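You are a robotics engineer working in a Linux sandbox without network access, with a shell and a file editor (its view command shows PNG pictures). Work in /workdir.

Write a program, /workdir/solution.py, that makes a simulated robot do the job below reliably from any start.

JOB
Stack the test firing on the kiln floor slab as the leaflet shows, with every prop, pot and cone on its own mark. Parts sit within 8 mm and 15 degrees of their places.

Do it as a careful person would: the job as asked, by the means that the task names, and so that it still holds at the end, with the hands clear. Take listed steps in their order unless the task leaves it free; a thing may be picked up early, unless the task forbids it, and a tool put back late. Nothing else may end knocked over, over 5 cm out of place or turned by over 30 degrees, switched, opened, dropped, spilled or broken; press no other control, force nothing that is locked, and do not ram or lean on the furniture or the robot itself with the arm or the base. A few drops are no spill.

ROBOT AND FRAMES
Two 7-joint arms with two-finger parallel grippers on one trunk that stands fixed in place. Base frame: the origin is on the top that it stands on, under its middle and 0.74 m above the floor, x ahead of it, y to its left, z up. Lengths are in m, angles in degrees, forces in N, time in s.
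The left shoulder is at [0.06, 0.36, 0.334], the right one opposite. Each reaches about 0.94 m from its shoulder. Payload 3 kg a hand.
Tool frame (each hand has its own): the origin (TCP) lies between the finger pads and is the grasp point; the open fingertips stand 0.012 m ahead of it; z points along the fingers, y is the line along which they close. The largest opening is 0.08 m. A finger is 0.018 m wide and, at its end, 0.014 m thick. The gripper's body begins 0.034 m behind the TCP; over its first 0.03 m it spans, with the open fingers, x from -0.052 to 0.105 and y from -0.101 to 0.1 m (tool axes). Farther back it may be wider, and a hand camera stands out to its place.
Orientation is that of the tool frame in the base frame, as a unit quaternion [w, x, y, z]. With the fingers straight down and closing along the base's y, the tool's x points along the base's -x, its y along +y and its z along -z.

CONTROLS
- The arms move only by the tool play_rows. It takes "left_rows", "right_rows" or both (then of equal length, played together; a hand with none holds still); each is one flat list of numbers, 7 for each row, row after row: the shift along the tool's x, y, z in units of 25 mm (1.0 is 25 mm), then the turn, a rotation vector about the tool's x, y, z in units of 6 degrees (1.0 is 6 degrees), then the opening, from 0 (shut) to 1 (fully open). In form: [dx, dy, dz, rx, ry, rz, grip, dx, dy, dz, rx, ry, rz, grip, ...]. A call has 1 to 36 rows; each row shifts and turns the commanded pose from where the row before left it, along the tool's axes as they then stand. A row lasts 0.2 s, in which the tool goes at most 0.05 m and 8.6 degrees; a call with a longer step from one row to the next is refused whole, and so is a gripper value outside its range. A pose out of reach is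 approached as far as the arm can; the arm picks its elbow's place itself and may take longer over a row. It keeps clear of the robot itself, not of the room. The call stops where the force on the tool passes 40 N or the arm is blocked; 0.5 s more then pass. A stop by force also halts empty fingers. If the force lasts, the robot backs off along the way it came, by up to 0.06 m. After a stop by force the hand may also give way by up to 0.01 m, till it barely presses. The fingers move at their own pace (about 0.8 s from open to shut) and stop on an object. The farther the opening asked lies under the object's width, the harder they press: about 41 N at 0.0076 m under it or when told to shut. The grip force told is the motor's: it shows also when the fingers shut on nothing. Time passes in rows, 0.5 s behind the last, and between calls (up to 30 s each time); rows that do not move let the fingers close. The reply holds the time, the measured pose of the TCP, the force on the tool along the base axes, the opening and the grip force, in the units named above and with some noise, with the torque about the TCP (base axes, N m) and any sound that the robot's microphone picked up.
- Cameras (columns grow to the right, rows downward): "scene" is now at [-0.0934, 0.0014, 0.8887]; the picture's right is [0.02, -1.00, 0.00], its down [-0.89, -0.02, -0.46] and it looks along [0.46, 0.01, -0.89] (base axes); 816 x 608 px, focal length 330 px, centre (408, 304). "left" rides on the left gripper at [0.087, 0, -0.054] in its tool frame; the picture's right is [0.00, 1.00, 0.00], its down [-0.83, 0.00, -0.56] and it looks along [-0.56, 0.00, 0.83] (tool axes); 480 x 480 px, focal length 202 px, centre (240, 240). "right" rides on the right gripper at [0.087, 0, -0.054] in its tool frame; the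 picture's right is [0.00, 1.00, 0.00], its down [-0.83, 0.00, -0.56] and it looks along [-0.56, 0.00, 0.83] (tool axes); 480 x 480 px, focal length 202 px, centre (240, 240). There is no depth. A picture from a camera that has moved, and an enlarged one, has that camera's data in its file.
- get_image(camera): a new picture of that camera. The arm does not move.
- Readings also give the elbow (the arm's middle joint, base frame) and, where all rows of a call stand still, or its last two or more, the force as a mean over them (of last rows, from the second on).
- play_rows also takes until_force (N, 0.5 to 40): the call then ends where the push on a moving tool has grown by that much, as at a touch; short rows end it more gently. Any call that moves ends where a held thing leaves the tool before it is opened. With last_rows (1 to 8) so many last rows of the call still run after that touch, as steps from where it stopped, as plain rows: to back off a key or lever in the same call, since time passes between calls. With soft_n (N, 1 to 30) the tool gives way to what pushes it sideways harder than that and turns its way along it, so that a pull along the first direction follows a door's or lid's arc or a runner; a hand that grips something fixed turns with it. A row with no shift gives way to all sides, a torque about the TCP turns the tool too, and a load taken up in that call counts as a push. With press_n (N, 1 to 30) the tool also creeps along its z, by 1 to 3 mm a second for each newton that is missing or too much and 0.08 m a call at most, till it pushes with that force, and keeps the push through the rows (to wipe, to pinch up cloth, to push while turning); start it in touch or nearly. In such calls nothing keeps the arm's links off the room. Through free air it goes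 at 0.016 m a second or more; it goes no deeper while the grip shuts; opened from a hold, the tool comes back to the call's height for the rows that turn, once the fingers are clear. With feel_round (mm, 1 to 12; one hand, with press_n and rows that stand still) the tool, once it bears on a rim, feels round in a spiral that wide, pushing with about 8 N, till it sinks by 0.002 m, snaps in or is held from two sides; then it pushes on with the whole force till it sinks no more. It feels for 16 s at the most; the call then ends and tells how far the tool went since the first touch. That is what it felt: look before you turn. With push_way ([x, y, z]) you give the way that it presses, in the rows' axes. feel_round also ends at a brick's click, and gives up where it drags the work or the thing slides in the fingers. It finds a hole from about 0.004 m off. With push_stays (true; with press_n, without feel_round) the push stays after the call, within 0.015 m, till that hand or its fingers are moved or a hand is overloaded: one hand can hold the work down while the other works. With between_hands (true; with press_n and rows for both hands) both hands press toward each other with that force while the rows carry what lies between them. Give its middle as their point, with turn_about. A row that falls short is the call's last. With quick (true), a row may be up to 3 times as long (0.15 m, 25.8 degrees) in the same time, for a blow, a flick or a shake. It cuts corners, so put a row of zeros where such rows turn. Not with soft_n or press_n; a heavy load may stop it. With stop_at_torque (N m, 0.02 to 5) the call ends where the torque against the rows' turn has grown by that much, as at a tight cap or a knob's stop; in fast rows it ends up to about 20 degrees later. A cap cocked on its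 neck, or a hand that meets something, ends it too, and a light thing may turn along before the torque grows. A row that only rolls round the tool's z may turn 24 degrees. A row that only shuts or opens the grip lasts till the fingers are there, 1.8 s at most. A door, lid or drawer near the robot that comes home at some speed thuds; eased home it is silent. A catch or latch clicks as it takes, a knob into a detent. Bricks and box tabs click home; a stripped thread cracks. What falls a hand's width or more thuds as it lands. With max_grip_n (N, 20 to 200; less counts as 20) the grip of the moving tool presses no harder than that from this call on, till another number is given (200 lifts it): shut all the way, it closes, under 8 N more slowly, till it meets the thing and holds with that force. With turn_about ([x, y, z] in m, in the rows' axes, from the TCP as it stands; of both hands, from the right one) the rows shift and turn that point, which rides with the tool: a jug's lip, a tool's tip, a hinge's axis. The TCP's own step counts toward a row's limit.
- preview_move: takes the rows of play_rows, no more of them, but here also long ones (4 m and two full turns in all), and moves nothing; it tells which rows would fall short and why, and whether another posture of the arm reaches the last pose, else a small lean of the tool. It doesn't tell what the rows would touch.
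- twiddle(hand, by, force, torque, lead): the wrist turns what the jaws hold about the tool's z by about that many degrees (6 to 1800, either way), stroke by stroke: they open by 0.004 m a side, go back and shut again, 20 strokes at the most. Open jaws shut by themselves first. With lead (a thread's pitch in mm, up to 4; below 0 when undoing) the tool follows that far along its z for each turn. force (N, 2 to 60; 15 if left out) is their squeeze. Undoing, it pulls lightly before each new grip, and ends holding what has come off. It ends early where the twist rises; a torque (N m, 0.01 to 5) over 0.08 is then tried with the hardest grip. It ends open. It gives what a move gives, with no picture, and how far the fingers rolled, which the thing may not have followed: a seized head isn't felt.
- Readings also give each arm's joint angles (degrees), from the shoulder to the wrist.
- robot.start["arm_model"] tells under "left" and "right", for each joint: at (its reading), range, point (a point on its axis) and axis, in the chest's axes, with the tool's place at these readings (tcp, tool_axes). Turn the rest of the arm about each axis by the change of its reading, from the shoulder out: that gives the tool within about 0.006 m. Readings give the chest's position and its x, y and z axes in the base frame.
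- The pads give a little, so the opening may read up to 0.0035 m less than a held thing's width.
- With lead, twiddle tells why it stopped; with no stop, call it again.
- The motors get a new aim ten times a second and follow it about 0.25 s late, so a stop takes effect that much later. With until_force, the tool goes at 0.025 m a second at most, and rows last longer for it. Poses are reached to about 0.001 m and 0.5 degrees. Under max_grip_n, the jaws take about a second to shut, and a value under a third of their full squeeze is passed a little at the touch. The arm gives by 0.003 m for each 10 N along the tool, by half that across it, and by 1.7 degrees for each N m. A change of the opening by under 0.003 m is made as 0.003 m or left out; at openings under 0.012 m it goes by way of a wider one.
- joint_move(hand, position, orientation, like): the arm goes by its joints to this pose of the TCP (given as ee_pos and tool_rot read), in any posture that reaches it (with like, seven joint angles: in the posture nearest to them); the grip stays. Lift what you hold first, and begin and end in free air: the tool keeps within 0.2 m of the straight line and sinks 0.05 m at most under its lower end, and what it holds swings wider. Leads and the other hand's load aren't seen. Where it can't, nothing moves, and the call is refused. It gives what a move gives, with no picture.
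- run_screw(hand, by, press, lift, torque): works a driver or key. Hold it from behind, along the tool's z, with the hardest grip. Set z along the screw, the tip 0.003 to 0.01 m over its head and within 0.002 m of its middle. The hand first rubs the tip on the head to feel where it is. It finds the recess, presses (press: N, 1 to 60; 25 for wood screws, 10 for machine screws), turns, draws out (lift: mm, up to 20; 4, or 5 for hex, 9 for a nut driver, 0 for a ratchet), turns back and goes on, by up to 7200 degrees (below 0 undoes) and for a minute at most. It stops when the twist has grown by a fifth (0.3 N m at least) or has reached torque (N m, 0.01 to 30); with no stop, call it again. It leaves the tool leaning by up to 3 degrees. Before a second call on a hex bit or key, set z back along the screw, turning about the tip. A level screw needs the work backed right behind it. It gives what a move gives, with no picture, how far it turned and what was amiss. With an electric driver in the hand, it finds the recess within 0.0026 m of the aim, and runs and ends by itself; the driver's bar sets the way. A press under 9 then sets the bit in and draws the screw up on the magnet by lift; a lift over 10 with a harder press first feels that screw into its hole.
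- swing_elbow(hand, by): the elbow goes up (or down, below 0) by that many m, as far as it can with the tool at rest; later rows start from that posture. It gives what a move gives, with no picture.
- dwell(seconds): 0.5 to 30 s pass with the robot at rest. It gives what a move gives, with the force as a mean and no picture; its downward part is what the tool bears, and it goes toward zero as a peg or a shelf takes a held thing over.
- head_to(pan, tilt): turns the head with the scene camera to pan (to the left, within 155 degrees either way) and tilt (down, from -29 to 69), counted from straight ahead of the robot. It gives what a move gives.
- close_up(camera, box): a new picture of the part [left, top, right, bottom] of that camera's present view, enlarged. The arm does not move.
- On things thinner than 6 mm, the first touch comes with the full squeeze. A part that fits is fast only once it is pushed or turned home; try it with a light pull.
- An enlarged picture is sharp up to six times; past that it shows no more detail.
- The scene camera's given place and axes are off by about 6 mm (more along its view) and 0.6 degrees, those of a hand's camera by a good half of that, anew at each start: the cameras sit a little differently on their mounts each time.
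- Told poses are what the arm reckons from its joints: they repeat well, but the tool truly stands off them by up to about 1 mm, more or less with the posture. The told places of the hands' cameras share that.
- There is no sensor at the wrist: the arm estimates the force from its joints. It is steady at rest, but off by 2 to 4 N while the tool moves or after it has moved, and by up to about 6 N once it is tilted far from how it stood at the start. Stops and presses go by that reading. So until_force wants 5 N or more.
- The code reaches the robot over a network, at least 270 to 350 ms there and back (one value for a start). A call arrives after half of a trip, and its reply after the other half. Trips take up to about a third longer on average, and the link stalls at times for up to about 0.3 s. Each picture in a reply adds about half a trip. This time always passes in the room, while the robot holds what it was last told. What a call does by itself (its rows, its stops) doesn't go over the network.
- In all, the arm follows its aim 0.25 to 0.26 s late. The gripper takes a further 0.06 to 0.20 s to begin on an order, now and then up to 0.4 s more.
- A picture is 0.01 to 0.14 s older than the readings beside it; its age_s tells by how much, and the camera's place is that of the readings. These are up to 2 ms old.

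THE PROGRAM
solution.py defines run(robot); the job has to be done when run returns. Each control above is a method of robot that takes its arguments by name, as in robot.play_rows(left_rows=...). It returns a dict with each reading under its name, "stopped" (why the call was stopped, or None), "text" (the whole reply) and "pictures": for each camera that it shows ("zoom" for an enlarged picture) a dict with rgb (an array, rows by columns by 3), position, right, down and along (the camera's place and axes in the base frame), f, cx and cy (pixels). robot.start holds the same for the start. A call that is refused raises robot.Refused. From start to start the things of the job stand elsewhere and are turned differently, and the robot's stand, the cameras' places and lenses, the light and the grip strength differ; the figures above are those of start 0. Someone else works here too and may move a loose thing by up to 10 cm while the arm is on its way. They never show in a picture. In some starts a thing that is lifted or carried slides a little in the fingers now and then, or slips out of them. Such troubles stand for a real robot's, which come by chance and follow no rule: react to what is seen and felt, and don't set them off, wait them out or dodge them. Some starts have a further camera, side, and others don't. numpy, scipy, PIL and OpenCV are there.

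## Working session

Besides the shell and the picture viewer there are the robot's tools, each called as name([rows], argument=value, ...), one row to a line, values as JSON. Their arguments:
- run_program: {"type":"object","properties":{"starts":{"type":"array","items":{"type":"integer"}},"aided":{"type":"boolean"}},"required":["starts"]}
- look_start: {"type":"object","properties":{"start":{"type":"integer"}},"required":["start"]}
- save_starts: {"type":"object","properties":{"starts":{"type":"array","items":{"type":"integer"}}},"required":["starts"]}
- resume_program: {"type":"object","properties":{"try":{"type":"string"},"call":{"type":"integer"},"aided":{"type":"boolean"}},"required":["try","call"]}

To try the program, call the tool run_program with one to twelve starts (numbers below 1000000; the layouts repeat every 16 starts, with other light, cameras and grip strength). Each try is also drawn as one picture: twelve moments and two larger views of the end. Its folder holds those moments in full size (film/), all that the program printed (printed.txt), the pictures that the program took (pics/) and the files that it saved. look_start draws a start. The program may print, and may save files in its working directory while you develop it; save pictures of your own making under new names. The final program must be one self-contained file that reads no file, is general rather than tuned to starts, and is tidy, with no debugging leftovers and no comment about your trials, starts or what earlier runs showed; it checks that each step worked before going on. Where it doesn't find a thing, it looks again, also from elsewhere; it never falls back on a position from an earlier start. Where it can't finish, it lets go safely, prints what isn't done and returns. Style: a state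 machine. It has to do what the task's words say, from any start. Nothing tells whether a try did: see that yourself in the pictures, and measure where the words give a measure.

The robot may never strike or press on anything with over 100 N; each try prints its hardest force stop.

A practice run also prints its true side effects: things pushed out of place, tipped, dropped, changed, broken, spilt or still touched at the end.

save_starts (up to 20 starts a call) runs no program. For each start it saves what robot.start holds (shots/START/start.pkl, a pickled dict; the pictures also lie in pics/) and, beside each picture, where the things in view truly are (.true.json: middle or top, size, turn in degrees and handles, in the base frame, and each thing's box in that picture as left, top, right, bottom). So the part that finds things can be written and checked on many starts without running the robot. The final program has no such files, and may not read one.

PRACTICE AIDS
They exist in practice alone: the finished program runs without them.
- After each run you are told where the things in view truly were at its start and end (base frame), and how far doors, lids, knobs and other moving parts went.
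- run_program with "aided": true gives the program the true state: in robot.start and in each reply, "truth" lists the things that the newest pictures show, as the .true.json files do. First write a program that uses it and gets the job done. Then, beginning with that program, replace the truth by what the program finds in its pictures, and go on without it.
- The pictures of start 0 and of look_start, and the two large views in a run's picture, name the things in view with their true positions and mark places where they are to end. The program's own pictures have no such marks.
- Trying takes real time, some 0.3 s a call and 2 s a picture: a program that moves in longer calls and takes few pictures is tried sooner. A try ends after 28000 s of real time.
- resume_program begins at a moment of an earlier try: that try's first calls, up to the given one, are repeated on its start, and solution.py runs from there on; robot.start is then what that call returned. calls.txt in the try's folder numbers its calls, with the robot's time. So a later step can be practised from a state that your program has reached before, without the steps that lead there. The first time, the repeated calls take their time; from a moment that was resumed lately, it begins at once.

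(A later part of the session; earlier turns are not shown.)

View /workdir/dev/m.jpg

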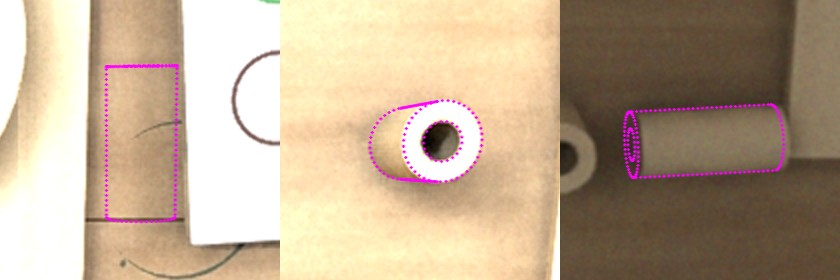

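```bash
cd /workdir && cat build.sh && wc -l src/* && ls runs | tail -20 && free -g && df -h . | tail -1
```

```text
# sh build.sh -> dev build (with log); sh build.sh final -> without the debug lines
cd /workdir; cat src/[1-7]*.py > dev/sol.py
if [ "$1" = final ]; then cat src/[1-6]*.py | grep -v '#D$' > solution.py; else cp dev/sol.py solution.py; fi
  346 src/1_shapes.py
  375 src/2_vision.py
  352 src/3_table.py
  217 src/4_arms.py
  250 src/5_planner.py
  312 src/6_job.py
   70 src/7_dev.py
   34 src/8_drop.py
 1956 total
017_start12
017_start14
017_start18
017_start51
017_start6
017_start8
018_start2000
018_start2004
018_start2006
018_start2007
018_start2009
018_start2010
018_start2013
019_start3009
019_start3010
019_start3011
019_start3013
019_start3016
019_start3019
019_start3020
               total        used        free      shared  buff/cache   available
Mem:               3           0           3           0           0           3
Swap:              0           0           0
/dev/vda        252G  6.4G   75G   8% /
```

```bash
cd /workdir && cat src/6_job.py
```

```text
# ---------------------------------------------------------------- the job

# Where the left hand surveys from; the right hand's places are mirrored. Each further search takes the next pair.
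STATIONS = [(PARKING, (0.535, 0.15, 0.42)), ((0.4, 0.38, 0.4), (0.37, 0.05, 0.38)), ((0.66, 0.36, 0.37), (0.65, 0.08, 0.36))]
EMPTY = 2 * MM
MOST_SETBACKS = 14
MOST_SEARCHES = 2 * len(STATIONS)
MOST_STEPS = 400


class State(Enum):
    RISE = auto()
    SURVEY = auto()
    CALIBRATE = auto()
    TAKE_STOCK = auto()
    CHOOSE = auto()
    APPROACH = auto()
    GRASP = auto()
    CARRY = auto()
    SET_DOWN = auto()
    CHECK = auto()
    INSPECT = auto()
    RECOVER = auto()
    FINISH = auto()
    DONE = auto()


class Job:
    """The state machine. Each state is the method of its name, which returns the next state."""

    def __init__(self, robot):
        link = Link(robot)
        self.arms = [Arm(link, "left"), Arm(link, "right")]
        self.table = Table()
        self.planner = Planner(self.table, self.arms)
        self.views = []
        self.calibrated = False
        self.transfer = None
        self.origin = None      # where the thing in the hand was taken from; None while the hands are empty
        self.inspected = MARKS  # the marks that were open at the last inspection; None after a setback
        self.unfound, self.redone = [], []
        self.searches = self.setbacks = 0

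    def run(self):
        state, steps = State.RISE, 0
        while state is not State.DONE:
            steps += 1
            if steps > MOST_STEPS or self.setbacks > MOST_SETBACKS:
                state = State.FINISH
            enter(self, state)  #D
            try:
                state = getattr(self, state.name.lower())()
            except Setback as setback:
                print(f"Setback: {setback}")
                note("SETBACK", setback)  #D
                self.setbacks += 1
                state = State.RECOVER

    # ---- states

    def rise(self):
        """Lifts the hands above anything that may stand on the table."""
        for arm in self.arms:
            arm.move(shifted(arm.tool, (PARKING[2] - arm.tool[2, 3]) * Z), 0.025)
        return State.SURVEY

    def survey(self):
        """Takes views of the whole table, and finds in them what the arms must keep clear of."""
        self.views = []
        for arm in sorted(self.arms, key=lambda arm: arm.tool[2, 3]):
            for station in STATIONS[self.searches % len(STATIONS)][::-1]:
                self.travel(arm, arm.station(station))
                self.views.append(arm.overview())
        if self.calibrated:
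            return State.TAKE_STOCK
        if self.table.seek(self.table.slab, self.views, WORKSPACE) and self.table.find_leaflet(self.views):
            return State.CALIBRATE
        self.searches += 1
        return State.SURVEY if self.searches < MOST_SEARCHES else State.FINISH

    def calibrate(self):
        """Finds how each hand's camera sits, from near and far views of the slab's rings."""
        table, slab = self.table, self.table.slab
        for arm in self.arms:
            views = []
            for yaw, pitch in ((-70, 0), (0, 20), (70, 0)):
                self.travel(arm, self.planner.vantage(arm, slab.pose, yaw, pitch, 0.235))
                views.append(arm.look(padded(slab.skin, 0.012)))
            frame = calibrate(views + [view for view in self.views if view.camera is arm.camera], slab.pose)
            if frame is None:
                raise Setback(f"the {arm.name} camera's views of the slab disagree")
            slab.put(frame)
        self.views = [view.renewed() for view in self.views]
        table.find_leaflet(self.views)
        table.find_cloth(self.views)
        self.calibrated = True
        return State.TAKE_STOCK

    def take_stock(self):
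        """Finds the parts; while one is missing, it is looked for from the other stations."""
        self.table.take_stock(self.views, everywhere=self.searches > 0)
        self.views, self.unfound = [], self.table.missing()
        self.searches = self.searches + 1 if self.unfound else 0
        return State.SURVEY if self.searches % len(STATIONS) else State.CHOOSE

    def choose(self):
        """Plans the next transfer for the first of the leaflet's steps that is still open."""
        table, marks = self.table, self.table.open_marks()
        if marks != self.inspected and (not marks or marks[0].kind == "shelf"):
            return State.INSPECT
        if not marks:
            return State.FINISH
        if any(thing not in self.unfound for thing in table.missing()):
            return State.SURVEY
        mark = marks[0]
        if table.slab.pose is None or not table.spares(mark):
            return State.SURVEY if self.searches < MOST_SEARCHES else State.FINISH
        self.transfer, self.searches = self.planner.next_transfer(mark), 0
        note("transfer", self.transfer)  #D
        if self.transfer is None:
            raise Setback(f"no way was found to bring the {NAMES[mark.kind]} to its mark")
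        return State.APPROACH

    def approach(self):
        """Brings the open hand over the thing, and checks that all is as planned."""
        table, (arm, thing, grip, grasp) = self.table, self.transfer[:4]
        planned, marks = thing.pose, table.open_marks()
        arm.open(grip.opening)
        self.travel(arm, planned @ grasp @ STAND_OFF)
        if not self.look_over(arm, thing):
            return State.SURVEY
        usable = np.isfinite(self.planner.costs(arm, thing, (thing.pose @ grasp)[None], grip.opening)[0])
        moved = length(apply(planned, thing.shape.skin) - thing.skin).max()
        unchanged = moved < 0.012 and table.missing() == self.unfound and table.open_marks() == marks
        return State.GRASP if usable and unchanged else State.CHOOSE

    def grasp(self):
        """Takes the thing, lifts it, and measures how it sits in the fingers."""
        arm, thing, grip, grasp = self.transfer[:4]
        hover = thing.pose @ grasp @ STAND_OFF
        if not arm.is_at(hover):
            arm.move(hover)
        if not arm.glide(thing.pose @ grasp, 5 * MM, until_force=10):
            arm.glide(hover)
            raise Setback(f"the hand met something on its way to the {NAMES[thing.kind]}")
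        arm.shut(200 if thing is self.table.shelf else 20)
        note("width", arm.width / MM, grip.width / MM)  #D
        if abs(arm.width + 1.5 * MM - grip.width) > min(7 * MM, 0.4 * grip.width):
            self.let_go()
            raise Setback(f"the fingers did not close on the {NAMES[thing.kind]}")
        self.origin = thing.pose
        arm.move(shifted(arm.tool, LIFT * Z), 0.01)
        self.measure_held()
        return State.CARRY

    def carry(self):
        """Brings the thing over its goal, or over a free spot if it can't be left there as it is held."""
        way = self.planner.delivery(self.transfer, self.origin)
        note("delivery", way)  #D
        if way is None:
            raise Setback(f"no way was found to put the {NAMES[self.transfer.thing.kind]} down")
        self.transfer = way
        self.travel(way.arm, shifted(way.goal @ way.grasp, LIFT * Z), way.thing)
        return State.SET_DOWN

    def set_down(self):
        """Lowers the thing by sight and by touch, and lets go once it is down."""
        arm, thing, mark = self.transfer.arm, self.transfer.thing, self.transfer.mark
        sunk = max(-mark.rise, 0) if mark else 0
        self.measure_held()
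        self.measure_goal()
        for attempt, nudge in enumerate((0, 0, 1.5, -1.5, 3, -3) if sunk else (0, 0, 0)):
            if not self.planner.releases(self.transfer, self.transfer.goal[None]):
                arm.move(shifted(arm.tool, LIFT * Z))
                self.measure_held()
                return State.CARRY
            arm.glide(self.release_pose(sunk + 5 * MM), 5 * MM, until_force=8)
            self.measure_held()
            if sunk:
                self.measure_goal()
                arm.glide(self.release_pose(sunk + 2.5 * MM, nudge * MM))
            arm.glide(self.release_pose(0.3 * MM, nudge * MM), 1.5 * MM, until_force=6)
            off = (arm.tool - self.release_pose(0))[:3, 3]
            note("down", off / MM, arm.link.readings[arm.name + "_wrist_force"])  #D
            if length(off[:2]) < 4.5 * MM and off[2] < (sunk / 2 if sunk else (3 + 2 * attempt) * MM):
                self.let_go()
                thing.put(self.transfer.goal)
                return State.CHECK
        raise Setback(f"the {NAMES[thing.kind]} did not go down on its place")

    def check(self):
        """Measures where the thing has ended; if that is not well within its mark, it is placed once more."""
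        arm, thing, mark = self.transfer.arm, self.transfer.thing, self.transfer.mark
        if not self.look_over(arm, thing):
            return State.INSPECT
        if thing in self.table.seated() and mark and not thing.sits_at(self.table.goal(mark), 4 * MM) and thing not in self.redone:
            self.redone.append(thing)
            better = self.planner.plan(thing, mark, detours=0)
            if better:
                self.transfer = better
                return State.APPROACH
        return State.CHOOSE

    def inspect(self):
        """Looks at the stack from two sides: before the shelf covers it, after a setback, and at the end."""
        table, seated = self.table, self.table.seated()
        if seated:
            arm, middle = self.transfer.arm if self.transfer else self.arms[0], shifted(table.slab.pose, 0.06 * Z)
            views = []
            for yaw in (-130, 130):
                self.travel(arm, self.planner.vantage(arm, middle, yaw, -30, 0.25))
                views.append(arm.look(padded(np.vstack([thing.skin for thing in seated]), 0.01)))
            if table.shelf.pose is None:
                table.seek(table.shelf, views, near(middle, 0.1))
            for thing in seated[::-1]:
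                if table.review(table.exposed([thing]), views):
                    table.track(thing, views)
        troubled, self.inspected = self.inspected is None, table.open_marks()
        return State.SURVEY if troubled and self.inspected else State.CHOOSE

    def recover(self):
        """Frees the hands, if possible by putting the held thing back, and then has everything looked at again."""
        if self.origin is not None:
            arm, thing = self.transfer[:2]
            arm.play(np.zeros((5, 6)))
            if arm.width > EMPTY and self.transfer.goal is not self.origin:
                self.transfer = self.transfer._replace(goal=self.origin, mark=None)
                arm.move(shifted(arm.tool, LIFT * Z))
                self.measure_held()
                return State.CARRY
            thing.put(None)
            self.abandon()
        self.inspected = None
        return State.INSPECT

    def finish(self):
        """Clears the hands away and tells what, if anything, is left undone."""
        try:
            if self.origin is not None:
                self.abandon()
            for arm in sorted(self.arms, key=lambda arm: arm.tool[2, 3]):
                self.travel(arm, arm.station(PARKING))
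        except Setback as setback:
            print(f"The hands could not be cleared away: {setback}")
        undone = ", ".join(NAMES[mark.kind] for mark in self.table.open_marks())
        print(f"Not done; not on their marks: {undone}." if undone else "The test firing is stacked.")
        return State.DONE

    # ---- what the states share

    def travel(self, arm, target, held=None):
        """Takes an arm to a pose by a clear way, once the other one is parked."""
        other = self.planner.other(arm)
        for mover, goal, load in ((other, other.station(PARKING), None), (arm, target, held)):
            if not mover.is_at(goal):
                route = self.planner.route(mover, goal, load)
                if not mover.is_at(route.start):
                    mover.move(route.start, 0.025)
                for joints in route.joints:
                    mover.swing_to(joints)
                mover.move(mover.tool if mover.is_at(goal) else goal, 0.025)

    def look_over(self, arm, thing):
        """Measures a thing from close by and checks what stands around it; tells whether it was found."""
        table, wide = self.table, arm.look(padded(thing.skin, 0.13))
        found = table.track(thing, [arm.look(padded(thing.skin, 0.012)), wide])
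        for other in table.review(table.exposed(table.loose(thing)), [wide], within=0.25):
            table.track(other, [arm.look(padded(other.skin, 0.012)), wide])
        return found

    def release_pose(self, above, ahead=0.0):
        return shifted(self.transfer.goal @ self.transfer.grasp, above * Z) @ pose(ahead * X)

    def measure_held(self):
        """Finds the held thing's pose in the hand, where it may have slid."""
        arm, thing, _, grasp = self.transfer[:4]
        if arm.width < EMPTY:
            raise Setback(f"the {NAMES[thing.kind]} slipped out of the fingers")
        thing.put(arm.tool @ inverse(grasp))
        if not self.table.follow(thing, arm.look(padded(thing.skin, 0.01))):
            raise Setback(f"the {NAMES[thing.kind]} is not seen in the hand")
        self.transfer = self.transfer._replace(grasp=inverse(thing.pose) @ arm.tool)

    def measure_goal(self):
        """Finds the mark again from where the hand now stands."""
        table, (arm, thing, _, _, goal, mark) = self.table, self.transfer[:6]
        if mark:
            support = table.support(mark)
            if not table.realign(support, arm.look(padded(support.skin, 8 * MM))):
                raise Setback(f"the {NAMES[support.kind]} is no longer where it was")
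            fresh = table.goal(mark)
            self.transfer = self.transfer._replace(goal=pose(fresh[:3, 3], goal[:3, :3]) if thing.shape.round else fresh)

    def let_go(self):
        arm = self.transfer.arm
        arm.open(max(self.transfer.grip.opening, arm.width + 4 * MM))
        self.origin = None
        arm.move(arm.tool @ STAND_OFF, 0.01)

    def abandon(self):
        """Lowers what the hand still holds till it rests on something, and leaves it there."""
        arm = self.transfer.arm
        if arm.width > EMPTY:
            arm.glide(shifted(arm.tool, (0.014 - arm.tool[2, 3]) * Z), 3 * MM, until_force=7)
            self.let_go()
        self.origin = None


def run(robot):
    Job(robot).run()
```

run_program(starts=[3019,4026,4034,4065,4040,4015,4046])

```text
start 3019: the program ran to its end; ended at 572 s after 337 calls; force stops 0; side effects: none; picture: runs/025_start3019/film.png
truly, at the start (base frame, m): kiln floor slab middle [0.449, 0.116, 0.009], turned 88.0 degrees; kiln prop middle [0.674, -0.14, 0.03], turned -153.0 degrees; kiln prop middle [0.648, -0.012, 0.03], turned -38.0 degrees; kiln prop middle [0.611, -0.284, 0.03], turned 100.0 degrees; round kiln shelf middle [0.458, -0.14, 0.033], turned 90.0 degrees; green bud vase middle [0.384, 0.364, 0.033], turned 56.0 degrees; blue test beaker middle [0.662, 0.248, 0.02], turned 152.0 degrees; red thumb pot middle [0.66, 0.399, 0.019], turned -72.0 degrees; yellow brush jar middle [0.321, 0.434, 0.021], turned -29.0 degrees; cone holder middle [0.651, 0.101, 0.008], turned -64.0 degrees; pink firing cone middle [0.612, 0.376, 0.037], turned 98.0 degrees; white firing cone middle [0.604, 0.431, 0.037], turned 98.0 degrees; teal firing cone middle [0.619, 0.322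, 0.037], turned 98.0 degrees; kiln furniture board middle [0.5, -0.14, 0.015], turned 90.0 degrees; test ware board middle [0.513, 0.362, 0.005], turned 98.0 degrees; firing leaflet middle [0.228, 0.115, 0.133], turned 89.0 degrees
truly, at the end (base frame, m): kiln floor slab middle [0.449, 0.116, 0.009], turned 88.0 degrees; kiln prop middle [0.48, 0.164, 0.048], turned -63.0 degrees; kiln prop middle [0.394, 0.118, 0.048], turned 7.0 degrees; kiln prop middle [0.477, 0.067, 0.048], turned 146.0 degrees; round kiln shelf middle [0.451, 0.118, 0.082], turned 88.0 degrees; green bud vase middle [0.421, 0.07, 0.042], turned -4.0 degrees; blue test beaker middle [0.424, 0.164, 0.038], turned 153.0 degrees; red thumb pot middle [0.423, 0.076, 0.105], turned -126.0 degrees; yellow brush jar middle [0.426, 0.16, 0.107], turned -161.0 degrees; cone holder middle [0.496, 0.116, 0.094], turned 89.0 degrees; pink firing cone middle [0.496, 0.085, 0.119], turned 158.0 degrees; white firing cone middle [0.496, 0.115, 0.119], turned 54.0 degrees; teal firing cone middle [0.497, 0.145, 0.119], turned 68.0 degrees; test ware board middle [0.513, 0.362, 0.005], turned 98.0 degrees
The test firing is stacked.

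start 4026: the program ran to its end; ended at 568 s after 349 calls; force stops 0; side effects: none; picture: runs/025_start4026/film.png
truly, at the start (base frame, m): kiln floor slab middle [0.422, 0.08, 0.009], turned 96.0 degrees; kiln prop middle [0.575, -0.348, 0.03], turned -153.0 degrees; kiln prop middle [0.624, -0.141, 0.03], turned -127.0 degrees; kiln prop middle [0.622, -0.24, 0.03], turned -15.0 degrees; round kiln shelf middle [0.403, -0.199, 0.033], turned 88.0 degrees; green bud vase middle [0.499, 0.309, 0.033], turned 122.0 degrees; blue test beaker middle [0.472, 0.246, 0.029], turned 165.0 degrees; red thumb pot middle [0.626, 0.352, 0.019], turned 29.0 degrees; yellow brush jar middle [0.23, 0.35, 0.021], turned -123.0 degrees; cone holder middle [0.582, 0.045, 0.008], turned -32.0 degrees; pink firing cone middle [0.55, 0.29, 0.037], turned 90.0 degrees; white firing cone middle [0.55, 0.345, 0.037], turned 90.0 degrees; teal firing cone middle [0.55, 0.235, 0.037], turned 90.0 degrees; test ware board middle [0.45, 0.29, 0.005], turned 90.0 degrees; kiln furniture board middle [0.445, -0.2, 0.015], turned 88.0 degrees; yellow painting shirt middle [0.211, 0.53, 0.033], its own corners (two of the hem, then the upper outer ends) [[0.295, 0.54, 0.002], [0.225, 0.526, 0.001], [0.166, 0.628, 0.001], [0.271, 0.456, 0.001]], the middle of its top edge [0.124, 0.556, 0.002], 21% lying open
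truly, at the end (base frame, m): kiln floor slab middle [0.422, 0.08, 0.009], turned 96.0 degrees; kiln prop middle [0.454, 0.034, 0.048], turned 178.0 degrees; kiln prop middle [0.366, 0.073, 0.048], turned 173.0 degrees; kiln prop middle [0.444, 0.13, 0.048], turned -15.0 degrees; round kiln shelf middle [0.424, 0.081, 0.082], turned 96.0 degrees; green bud vase middle [0.4, 0.03, 0.042], turned -87.0 degrees; blue test beaker middle [0.391, 0.123, 0.038], turned 89.0 degrees; red thumb pot middle [0.402, 0.037, 0.105], turned -76.0 degrees; yellow brush jar middle [0.393, 0.12, 0.107], turned -138.0 degrees; cone holder middle [0.469, 0.085, 0.094], turned 96.0 degrees; pink firing cone middle [0.472, 0.056, 0.119], turned 90.0 degrees; white firing cone middle [0.469, 0.085, 0.119], turned 29.0 degrees; teal firing cone middle [0.466, 0.115, 0.119], turned 76.0 degrees
The test firing is stacked.

start 4034: the program ran to its end; ended at 570 s after 334 calls; force stops 0; side effects: none; picture: runs/025_start4034/film.png
truly, at the start (base frame, m): kiln floor slab middle [0.452, 0.016, 0.009], turned 87.0 degrees; kiln prop middle [0.677, -0.121, 0.03], turned -143.0 degrees; kiln prop middle [0.633, -0.018, 0.03], turned 106.0 degrees; kiln prop middle [0.671, -0.227, 0.03], turned -127.0 degrees; round kiln shelf middle [0.456, -0.239, 0.033], turned 91.0 degrees; green bud vase middle [0.561, 0.374, 0.024], turned 137.0 degrees; blue test beaker middle [0.573, 0.291, 0.029], turned -167.0 degrees; red thumb pot middle [0.395, 0.253, 0.028], turned -61.0 degrees; yellow brush jar middle [0.41, 0.431, 0.021], turned -84.0 degrees; cone holder middle [0.582, 0.211, 0.017], turned -90.0 degrees; pink firing cone middle [0.617, 0.233, 0.037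], turned 91.0 degrees; white firing cone middle [0.616, 0.288, 0.037], turned 91.0 degrees; teal firing cone middle [0.618, 0.178, 0.037], turned 91.0 degrees; kiln furniture board middle [0.498, -0.238, 0.015], turned 91.0 degrees; test ware board middle [0.517, 0.231, 0.005], turned 91.0 degrees; firing leaflet middle [0.227, 0.006, 0.133], turned 89.0 degrees
truly, at the end (base frame, m): kiln floor slab middle [0.452, 0.016, 0.009], turned 87.0 degrees; kiln prop middle [0.481, 0.063, 0.048], turned -143.0 degrees; kiln prop middle [0.396, 0.019, 0.048], turned -134.0 degrees; kiln prop middle [0.478, -0.033, 0.048], turned 8.0 degrees; round kiln shelf middle [0.452, 0.016, 0.082], turned 87.0 degrees; green bud vase middle [0.423, -0.029, 0.042], turned -163.0 degrees; blue test beaker middle [0.426, 0.064, 0.038], turned -91.0 degrees; red thumb pot middle [0.424, -0.024, 0.105], turned -67.0 degrees; yellow brush jar middle [0.428, 0.059, 0.107], turned -99.0 degrees; cone holder middle [0.498, 0.015, 0.094], turned 88.0 degrees; pink firing cone middle [0.496, -0.015, 0.119], turned 61.0 degrees; white firing cone middle [0.498, 0.015, 0.119], turned 121.0 degrees; teal firing cone middle [0.498, 0.045, 0.119], turned -29.0 degrees
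The test firing is stacked.

start 4065: the program ran to its end; ended at 600 s after 357 calls; force stops 0; side effects: none; picture: runs/025_start4065/film.png
truly, at the start (base frame, m): kiln floor slab middle [0.46, 0.008, 0.009], turned 81.0 degrees; kiln prop middle [0.626, -0.379, 0.03], turned 9.0 degrees; kiln prop middle [0.623, 0.041, 0.03], turned 109.0 degrees; kiln prop middle [0.67, -0.263, 0.03], turned 146.0 degrees; round kiln shelf middle [0.458, -0.24, 0.033], turned 90.0 degrees; green bud vase middle [0.277, 0.316, 0.024], turned -67.0 degrees; blue test beaker middle [0.669, 0.24, 0.02], turned 113.0 degrees; red thumb pot middle [0.64, 0.104, 0.019], turned -177.0 degrees; yellow brush jar middle [0.435, 0.32, 0.03], turned -70.0 degrees; cone holder middle [0.639, -0.057, 0.008], turned 160.0 degrees; pink firing cone middle [0.6, 0.24, 0.037], turned 90.0 degrees; white firing cone middle [0.6, 0.295, 0.037], turned 90.0 degrees; teal firing cone middle [0.6, 0.185, 0.037], turned 90.0 degrees; kiln furniture board middle [0.5, -0.24, 0.015], turned 90.0 degrees; test ware board middle [0.5, 0.24, 0.005], turned 90.0 degrees; firing leaflet middle [0.229, -0.003, 0.133], turned 93.0 degrees
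truly, at the end (base frame, m): kiln floor slab middle [0.46, 0.008, 0.009], turned 81.0 degrees; kiln prop middle [0.479, -0.045, 0.048], turned 38.0 degrees; kiln prop middle [0.405, 0.018, 0.048], turned 154.0 degrees; round kiln shelf middle [0.461, 0.009, 0.082], turned 81.0 degrees; green bud vase middle [0.426, -0.034, 0.042], turned 158.0 degrees; blue test beaker middle [0.441, 0.057, 0.038], turned -7.0 degrees; red thumb pot middle [0.428, -0.029, 0.105], turned -133.0 degrees; yellow brush jar middle [0.441, 0.054, 0.107], turned -24.0 degrees; cone holder middle [0.505, 0.0, 0.094], turned 81.0 degrees; pink firing cone middle [0.5, -0.03, 0.119], turned 31.0 degrees; white firing cone middle [0.506, 0.0, 0.119], turned 44.0 degrees; teal firing cone middle [0.51, 0.03, 0.119], turned 90.0 degrees
The test firing is stacked.

start 4040: the program ran to its end; ended at 554 s after 329 calls; force stops 0; side effects: none; picture: runs/025_start4040/film.png
truly, at the start (base frame, m): kiln floor slab middle [0.471, 0.001, 0.009], turned 94.0 degrees; kiln prop middle [0.609, -0.237, 0.039], turned -176.0 degrees; kiln prop middle [0.573, -0.404, 0.03], turned 31.0 degrees; kiln prop middle [0.678, -0.108, 0.03], turned 56.0 degrees; round kiln shelf middle [0.458, -0.229, 0.033], turned 86.0 degrees; green bud vase middle [0.441, 0.277, 0.033], turned -139.0 degrees; blue test beaker middle [0.651, -0.004, 0.02], turned -61.0 degrees; red thumb pot middle [0.396, 0.181, 0.028], turned -72.0 degrees; yellow brush jar middle [0.625, 0.096, 0.021], turned 149.0 degrees; cone holder middle [0.521, 0.185, 0.017], turned -12.0 degrees; pink firing cone middle [0.592, 0.257, 0.037], turned 89.0 degrees; white firing cone middle [0.593, 0.312,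 0.037], turned 89.0 degrees; teal firing cone middle [0.591, 0.202, 0.037], turned 89.0 degrees; kiln furniture board middle [0.5, -0.231, 0.015], turned 86.0 degrees; test ware board middle [0.492, 0.259, 0.005], turned 89.0 degrees; firing leaflet middle [0.223, -0.019, 0.133], turned 92.0 degrees
truly, at the end (base frame, m): kiln floor slab middle [0.471, 0.001, 0.009], turned 94.0 degrees; kiln prop middle [0.496, 0.052, 0.048], turned -86.0 degrees; kiln prop middle [0.501, -0.046, 0.048], turned -29.0 degrees; kiln prop middle [0.415, -0.003, 0.048], turned 11.0 degrees; round kiln shelf middle [0.472, 0.003, 0.082], turned 94.0 degrees; green bud vase middle [0.447, -0.047, 0.042], turned 42.0 degrees; blue test beaker middle [0.441, 0.047, 0.038], turned -166.0 degrees; red thumb pot middle [0.449, -0.041, 0.105], turned -77.0 degrees; yellow brush jar middle [0.443, 0.043, 0.107], turned -45.0 degrees; cone holder middle [0.518, 0.005, 0.094], turned 93.0 degrees; pink firing cone middle [0.519, -0.025, 0.119], turned 58.0 degrees; white firing cone middle [0.518, 0.005, 0.119], turned 58.0 degrees; teal firing cone middle [0.516, 0.035, 0.119], turned 89.0 degrees
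The test firing is stacked.

start 4015: the program ran to its end; ended at 696 s after 422 calls; force stops 0; side effects: none; picture: runs/025_start4015/film.png
truly, at the start (base frame, m): kiln floor slab middle [0.47, -0.028, 0.009], turned 96.0 degrees; kiln prop middle [0.685, -0.089, 0.03], turned -18.0 degrees; kiln prop middle [0.609, -0.383, 0.03], turned -92.0 degrees; kiln prop middle [0.663, -0.254, 0.03], turned -159.0 degrees; round kiln shelf middle [0.452, -0.24, 0.033], turned 91.0 degrees; green bud vase middle [0.291, 0.358, 0.024], turned -30.0 degrees; blue test beaker middle [0.672, 0.218, 0.02], turned 15.0 degrees; red thumb pot middle [0.407, 0.302, 0.028], turned 128.0 degrees; yellow brush jar middle [0.645, 0.075, 0.021], turned -174.0 degrees; cone holder middle [0.558, 0.181, 0.017], turned -82.0 degrees; pink firing cone middle [0.6, 0.24, 0.037], turned 90.0 degrees; white firing cone middle [0.6, 0.295, 0.037], turned 90.0 degrees; teal firing cone middle [0.6, 0.185, 0.037], turned 90.0 degrees; test ware board middle [0.5, 0.24, 0.005], turned 90.0 degrees; kiln furniture board middle [0.494, -0.239, 0.015], turned 91.0 degrees; yellow painting shirt middle [0.261, 0.48, 0.033], its own corners (two of the hem, then the upper outer ends) [[0.345, 0.49, 0.002], [0.275, 0.476, 0.001], [0.216, 0.578, 0.001], [0.321, 0.406, 0.001]], the middle of its top edge [0.174, 0.506, 0.002], 21% lying open
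truly, at the end (base frame, m): kiln floor slab middle [0.47, -0.028, 0.009], turned 96.0 degrees; kiln prop middle [0.414, -0.033, 0.048], turned -78.0 degrees; kiln prop middle [0.504, -0.073, 0.048], turned -58.0 degrees; kiln prop middle [0.493, 0.023, 0.048], turned -158.0 degrees; round kiln shelf middle [0.471, -0.027, 0.082], turned 96.0 degrees; green bud vase middle [0.449, -0.078, 0.042], turned -30.0 degrees; blue test beaker middle [0.44, 0.017, 0.038], turned -105.0 degrees; red thumb pot middle [0.449, -0.071, 0.105], turned 75.0 degrees; yellow brush jar middle [0.442, 0.011, 0.107], turned -95.0 degrees; cone holder middle [0.517, -0.023, 0.094], turned 96.0 degrees; pink firing cone middle [0.52, -0.052, 0.119], turned 50.0 degrees; white firing cone middle [0.517, -0.023, 0.119], turned 60.0 degrees; teal firing cone middle [0.514, 0.007, 0.119], turned 59.0 degrees
Setback: stopped in row 5 (right hand): the held thing left the tool; the commanded pose is now the measured one
Setback: stopped in row 3 (left hand): the held thing left the tool; the commanded pose is now the measured one
The test firing is stacked.

start 4046: the program ran to its end; ended at 550 s after 328 calls; force stops 0; side effects: none; picture: runs/025_start4046/film.png
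truly, at the start (base frame, m): kiln floor slab middle [0.461, -0.002, 0.009], turned 84.0 degrees; kiln prop middle [0.65, 0.025, 0.03], turned 91.0 degrees; kiln prop middle [0.63, 0.079, 0.03], turned 40.0 degrees; kiln prop middle [0.388, -0.4, 0.03], turned -105.0 degrees; round kiln shelf middle [0.458, -0.24, 0.033], turned 90.0 degrees; green bud vase middle [0.666, 0.266, 0.024], turned 31.0 degrees; blue test beaker middle [0.438, 0.253, 0.029], turned 33.0 degrees; red thumb pot middle [0.555, 0.267, 0.028], turned -64.0 degrees; yellow brush jar middle [0.616, 0.334, 0.03], turned -13.0 degrees; cone holder middle [0.479, 0.395, 0.008], turned -32.0 degrees; pink firing cone middle [0.6, 0.24, 0.037], turned 90.0 degrees; white firing cone middle [0.6, 0.295, 0.037], turned 90.0 degrees; teal firing cone middle [0.6, 0.185, 0.037], turned 90.0 degrees; test ware board middle [0.5, 0.24, 0.005], turned 90.0 degrees; kiln furniture board middle [0.5, -0.24, 0.015], turned 90.0 degrees; yellow painting shirt middle [0.261, 0.48, 0.033], its own corners (two of the hem, then the upper outer ends) [[0.345, 0.49, 0.002], [0.275, 0.476, 0.001], [0.216, 0.578, 0.001], [0.321, 0.406, 0.001]], the middle of its top edge [0.174, 0.506, 0.002], 21% lying open
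truly, at the end (base frame, m): kiln floor slab middle [0.461, -0.002, 0.009], turned 84.0 degrees; kiln prop middle [0.495, 0.043, 0.048], turned 121.0 degrees; kiln prop middle [0.406, 0.003, 0.048], turned -110.0 degrees; kiln prop middle [0.483, -0.053, 0.048], turned -76.0 degrees; round kiln shelf middle [0.462, -0.001, 0.082], turned 84.0 degrees; green bud vase middle [0.43, -0.045, 0.042], turned 76.0 degrees; blue test beaker middle [0.439, 0.048, 0.038], turned -86.0 degrees; red thumb pot middle [0.432, -0.04, 0.105], turned -64.0 degrees; yellow brush jar middle [0.441, 0.043, 0.107], turned 48.0 degrees; cone holder middle [0.508, -0.007, 0.094], turned 83.0 degrees; pink firing cone middle [0.504, -0.036, 0.119], turned 60.0 degrees; white firing cone middle [0.508, -0.006, 0.119], turned 104.0 degrees; teal firing cone middle [0.512, 0.023, 0.119], turned -165.0 degrees
The test firing is stacked.
```

```bash
cd /workdir && cat dev/chk.py && python3 dev/chk.py <<EOF
3019 449 116 88 | p 480 164 48, p 394 118 48, p 477 67 48, s 451 118 82, g 421 70 42, b 424 164 38, r 423 76 105, y 426 160 107, h 496 116 94, k 496 85 119, w 496 115 119, t 497 145 119
4026 422 80 96 | p 454 34 48, p 366 73 48, p 444 130 48, s 424 81 82, g 400 30 42, b 391 123 38, r 402 37 105, y 393 120 107, h 469 85 94, k 472 56 119, w 469 85 119, t 466 115 119
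4034 452 16 87 | p 481 63 48, p 396 19 48, p 478 -33 48, s 452 16 82, g 423 -29 42, b 426 64 38, r 424 -24 105, y 428 59 107, h 498 15 94, k 496 -15 119, w 498 15 119, t 498 45 119
4065 460 8 81 | p 479 -45 48, p 405 18 48, s 461 9 82, g 426 -34 42, b 441 57 38, r 428 -29 105, y 441 54 107, h 505 0 94, k 500 -30 119, w 506 0 119, t 510 30 119
4040 471 1 94 | p 496 52 48, p 501 -46 48, p 415 -3 48, s 472 3 82, g 447 -47 42, b 441 47 38, r 449 -41 105, y 443 43 107, h 518 5 94, k 519 -25 119, w 518 5 119, t 516 35 119
4015 470 -28 96 | p 414 -33 48, p 504 -73 48, p 493 23 48, s 471 -27 82, g 449 -78 42, b 440 17 38, r 449 -71 105, y 442 11 107, h 517 -23 94, k 520 -52 119, w 517 -23 119, t 514 7 119
4046 461 -2 84 | p 495 43 48, p 406 3 48, p 483 -53 48, s 462 -1 82, g 430 -45 42, b 439 48 38, r 432 -40 105, y 441 43 107, h 508 -7 94, k 504 -36 119, w 508 -6 119, t 512 23 119
EOF
```

```text
import sys,numpy as np
# each line: start slabx slaby yaw | name x y z ... (mm)
M=dict(g=[(-27,-47,41.5)],b=[(-27,47,38)],p=[(-56,0,48),(28,48.5,48),(28,-48.5,48)],s=[(0,0,82)],r=[(-26,-42,105)],y=[(-26,42,107)],h=[(46,0,94)],k=[(46,-30,119)],w=[(46,0,119)],t=[(46,30,119)])
for l in sys.stdin:
    if not l.strip(): continue
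    a,b=l.split('|'); s,x,y,yaw=map(float,a.split()); c,sn=np.cos(np.radians(yaw-90)),np.sin(np.radians(yaw-90))
    out=[]
    for it in b.split(','):
        n,px,py,pz=it.split(); P=np.array([px,py,pz],float)
        out.append((n,min(np.linalg.norm(P-[x+c*u-sn*v,y+sn*u+c*v,z]) for u,v,z in M[n])))
    print(int(s),'max %.1f |'%max(e for _,e in out),' '.join(f'{n}{e:.1f}' for n,e in out))
3019 max 2.8 | p1.4 p1.0 p1.8 s2.8 g0.8 b0.4 r1.8 y1.9 h1.9 k2.2 w1.2 t1.2
4026 max 2.2 | p1.1 p1.2 p1.4 s2.2 g0.7 b1.2 r2.1 y1.6 h1.3 k1.5 w1.3 t1.4
4034 max 2.1 | p1.5 p0.1 p1.1 s0.0 g0.8 b1.5 r0.6 y0.4 h1.4 k1.4 w1.4 t2.1
4065 max 1.7 | p1.3 p1.3 s1.4 g0.5 b1.7 r0.5 y0.5 h0.9 k1.4 w1.0 t0.5
4040 max 2.2 | p0.8 p1.4 p0.2 s2.2 g1.0 b1.0 r2.0 y2.1 h1.4 k0.7 w1.4 t1.5
4015 max 2.2 | p0.9 p1.1 p0.3 s1.4 g1.1 b2.1 r1.6 y2.2 h1.3 k1.5 w1.3 t1.4
4046 max 2.1 | p1.1 p1.1 p0.8 s1.4 g1.3 b0.4 r1.6 y1.6 h1.3 k0.8 w1.5 t2.1
```

View /workdir/runs/025_start4065/film.png

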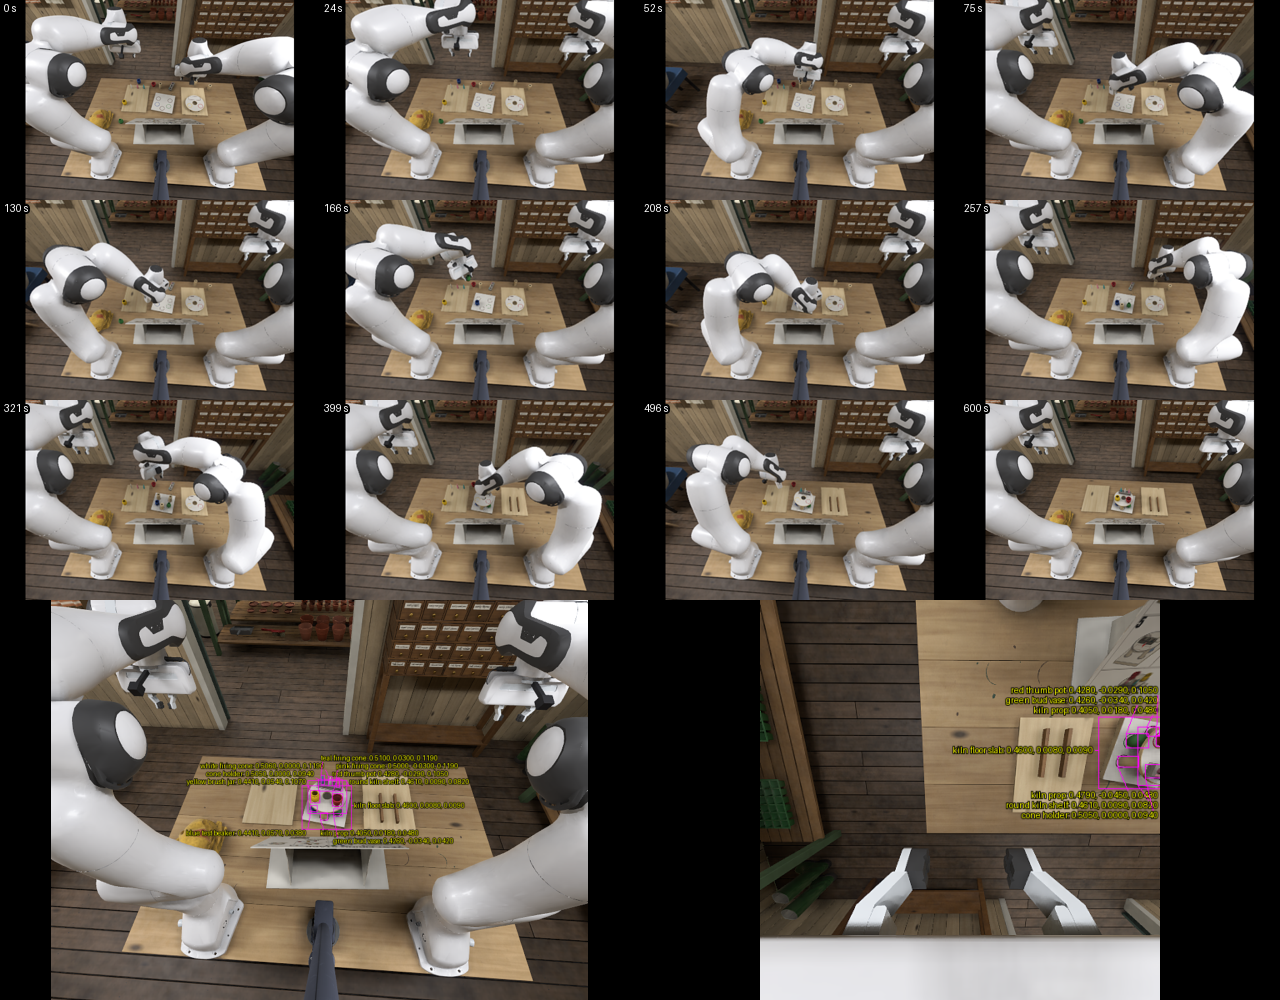

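```bash
cd /workdir && cat src/7_dev.py && grep -n -i "SETBACK\|INSPECT\|SURVEY" runs/025_start4015/log.txt | head -40; echo; grep -n -i "SETBACK\|INSPECT\|SURVEY" runs/025_start4065/log.txt | head -40; ls runs/025_start4065/pics | tail -8
```

```text
import time as _time, pickle as _pickle
_DEV = {"job": None, "log": None, "truth": {}, "calls": 0, "pics": 0, "echo": False}
_KEY = {'slab': 'slab', 'prop': 'prop', 'shelf': 'shelf', 'green': 'green', 'blue': 'blue', 'red': 'red', 'yellow brush': 'yellow', 'holder': 'holder', 'pink': 'pink', 'white': 'white', 'teal': 'teal'}


def _fmt(a):
    if isinstance(a, Sighting):
        return f"<{_fmt(a.pose)} e{a.edges:.2f} c{a.colour:.2f} s{a.seen:.2f}>"
    if isinstance(a, Transfer):
        return f"<{a.arm.name} {a.thing.kind} cost {a.cost:.1f} pitch {a.pitch} at {_fmt(a.grip.point / MM)} open {a.grip.opening / MM:.0f} goal {_fmt(a.goal)} {'MARK' if a.mark else 'spot'}>"
    if isinstance(a, np.ndarray) and a.shape == (4, 4):
        t = angle(a[:3, 2], Z)
        return f"({a[0, 3] / MM:.1f} {a[1, 3] / MM:.1f} {a[2, 3] / MM:.1f} yaw{heading(a[:3, 0]):.0f} tilt{t:.1f}" + (f"@{heading(a[:3, 2]):.0f})" if t > 3 else ")")
    if isinstance(a, (np.ndarray, list)):
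        return "[" + " ".join(f"{x:.1f}" for x in np.ravel(a)) + "]"
    if isinstance(a, (float, np.floating)):
        return f"{a:.2f}"
    return str(a)


def note(*a):
    line = f"{_DEV['job'] and round(_DEV['job'].arms[0].link.readings['t'])} c{_DEV['calls']} p{_DEV['pics']} " + " ".join(map(_fmt, a))
    if _DEV["echo"]:
        print(line)
    elif _DEV["job"]:
        _DEV["log"] = _DEV["log"] or open("log.txt", "w")
        print(line, file=_DEV["log"], flush=True)


def enter(job, state):
    _DEV["job"] = job
    note("==", state.name)
    if job.arms[0].link.readings["t"] > 1700 or job.setbacks > 8:
        job.setbacks = 99
    if state.name in ("CHOOSE", "RECOVER", "TAKE_STOCK", "CARRY"):
        t = job.table
        _DEV.setdefault("states", []).append(dict(call=_DEV["calls"], state=state.name, poses=[(x.kind, x.pose) for x in (t.slab, *t.parts, *t.boards)],
            fixed=[o and (o.solid.corners, o.skin, o.margin) for o in (t.leaflet, t.cloth, None)], home=t.shelf_home,
            cams=[dict(vars(a.camera)) for a in job.arms], readings={k: v for k, v in job.arms[0].link.readings.items() if k not in ("pictures",)}))
        _pickle.dump(_DEV["states"], open("states.pkl", "wb"))


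def error(thing, frame):
    if frame is None or not _DEV["truth"]:
        return ""
    c = [t for t in _DEV["truth"] if next((v for k, v in _KEY.items() if k in t["name"]), None) == thing.kind]
    if not c:
        return "ERR ?"
    t = min(c, key=lambda t: length(frame[:3, 3] - t["centre"]))
    return f"ERR{_fmt((frame[:3, 3] - t['centre']) / MM)} tilt {t.get('tilt', 0)}"


_call = Link.call


def _logged(self, control, **arguments):
    _DEV["calls"] += 1
    reply = _call(self, control, **arguments)
    if control == "close_up":
        _DEV["pics"] += 1
        _DEV.setdefault("widths", {})[_DEV["pics"]] = self.readings[arguments["camera"] + "_width"]
    if reply.get("truth"):
        names = {t["name"] for t in reply["truth"]}
        _DEV["truth"] = list(reply["truth"]) + [t for t in _DEV["truth"] if t["name"] not in names or "prop" in t["name"]][:60]
    return reply


Link.call = _logged
3:4 c2 p0 == SURVEY
143:258 c149 p58 SETBACK stopped in row 5 (right hand): the held thing left the tool; the commanded pose is now the measured one
145:260 c150 p58 == INSPECT
149:271 c156 p60 == SURVEY
183:339 c204 p84 == INSPECT
202:375 c223 p89 SETBACK stopped in row 3 (left hand): the held thing left the tool; the commanded pose is now the measured one
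204:377 c224 p89 == INSPECT
209:385 c230 p91 == SURVEY
360:676 c414 p167 == INSPECT

2:4 c2 p0 == SURVEY
168:314 c182 p70 == INSPECT
317:584 c349 p133 == INSPECT
391_zoom.json
391_zoom.png
392_zoom.json
392_zoom.png
395_zoom.json
395_zoom.png
398_zoom.json
398_zoom.png
```

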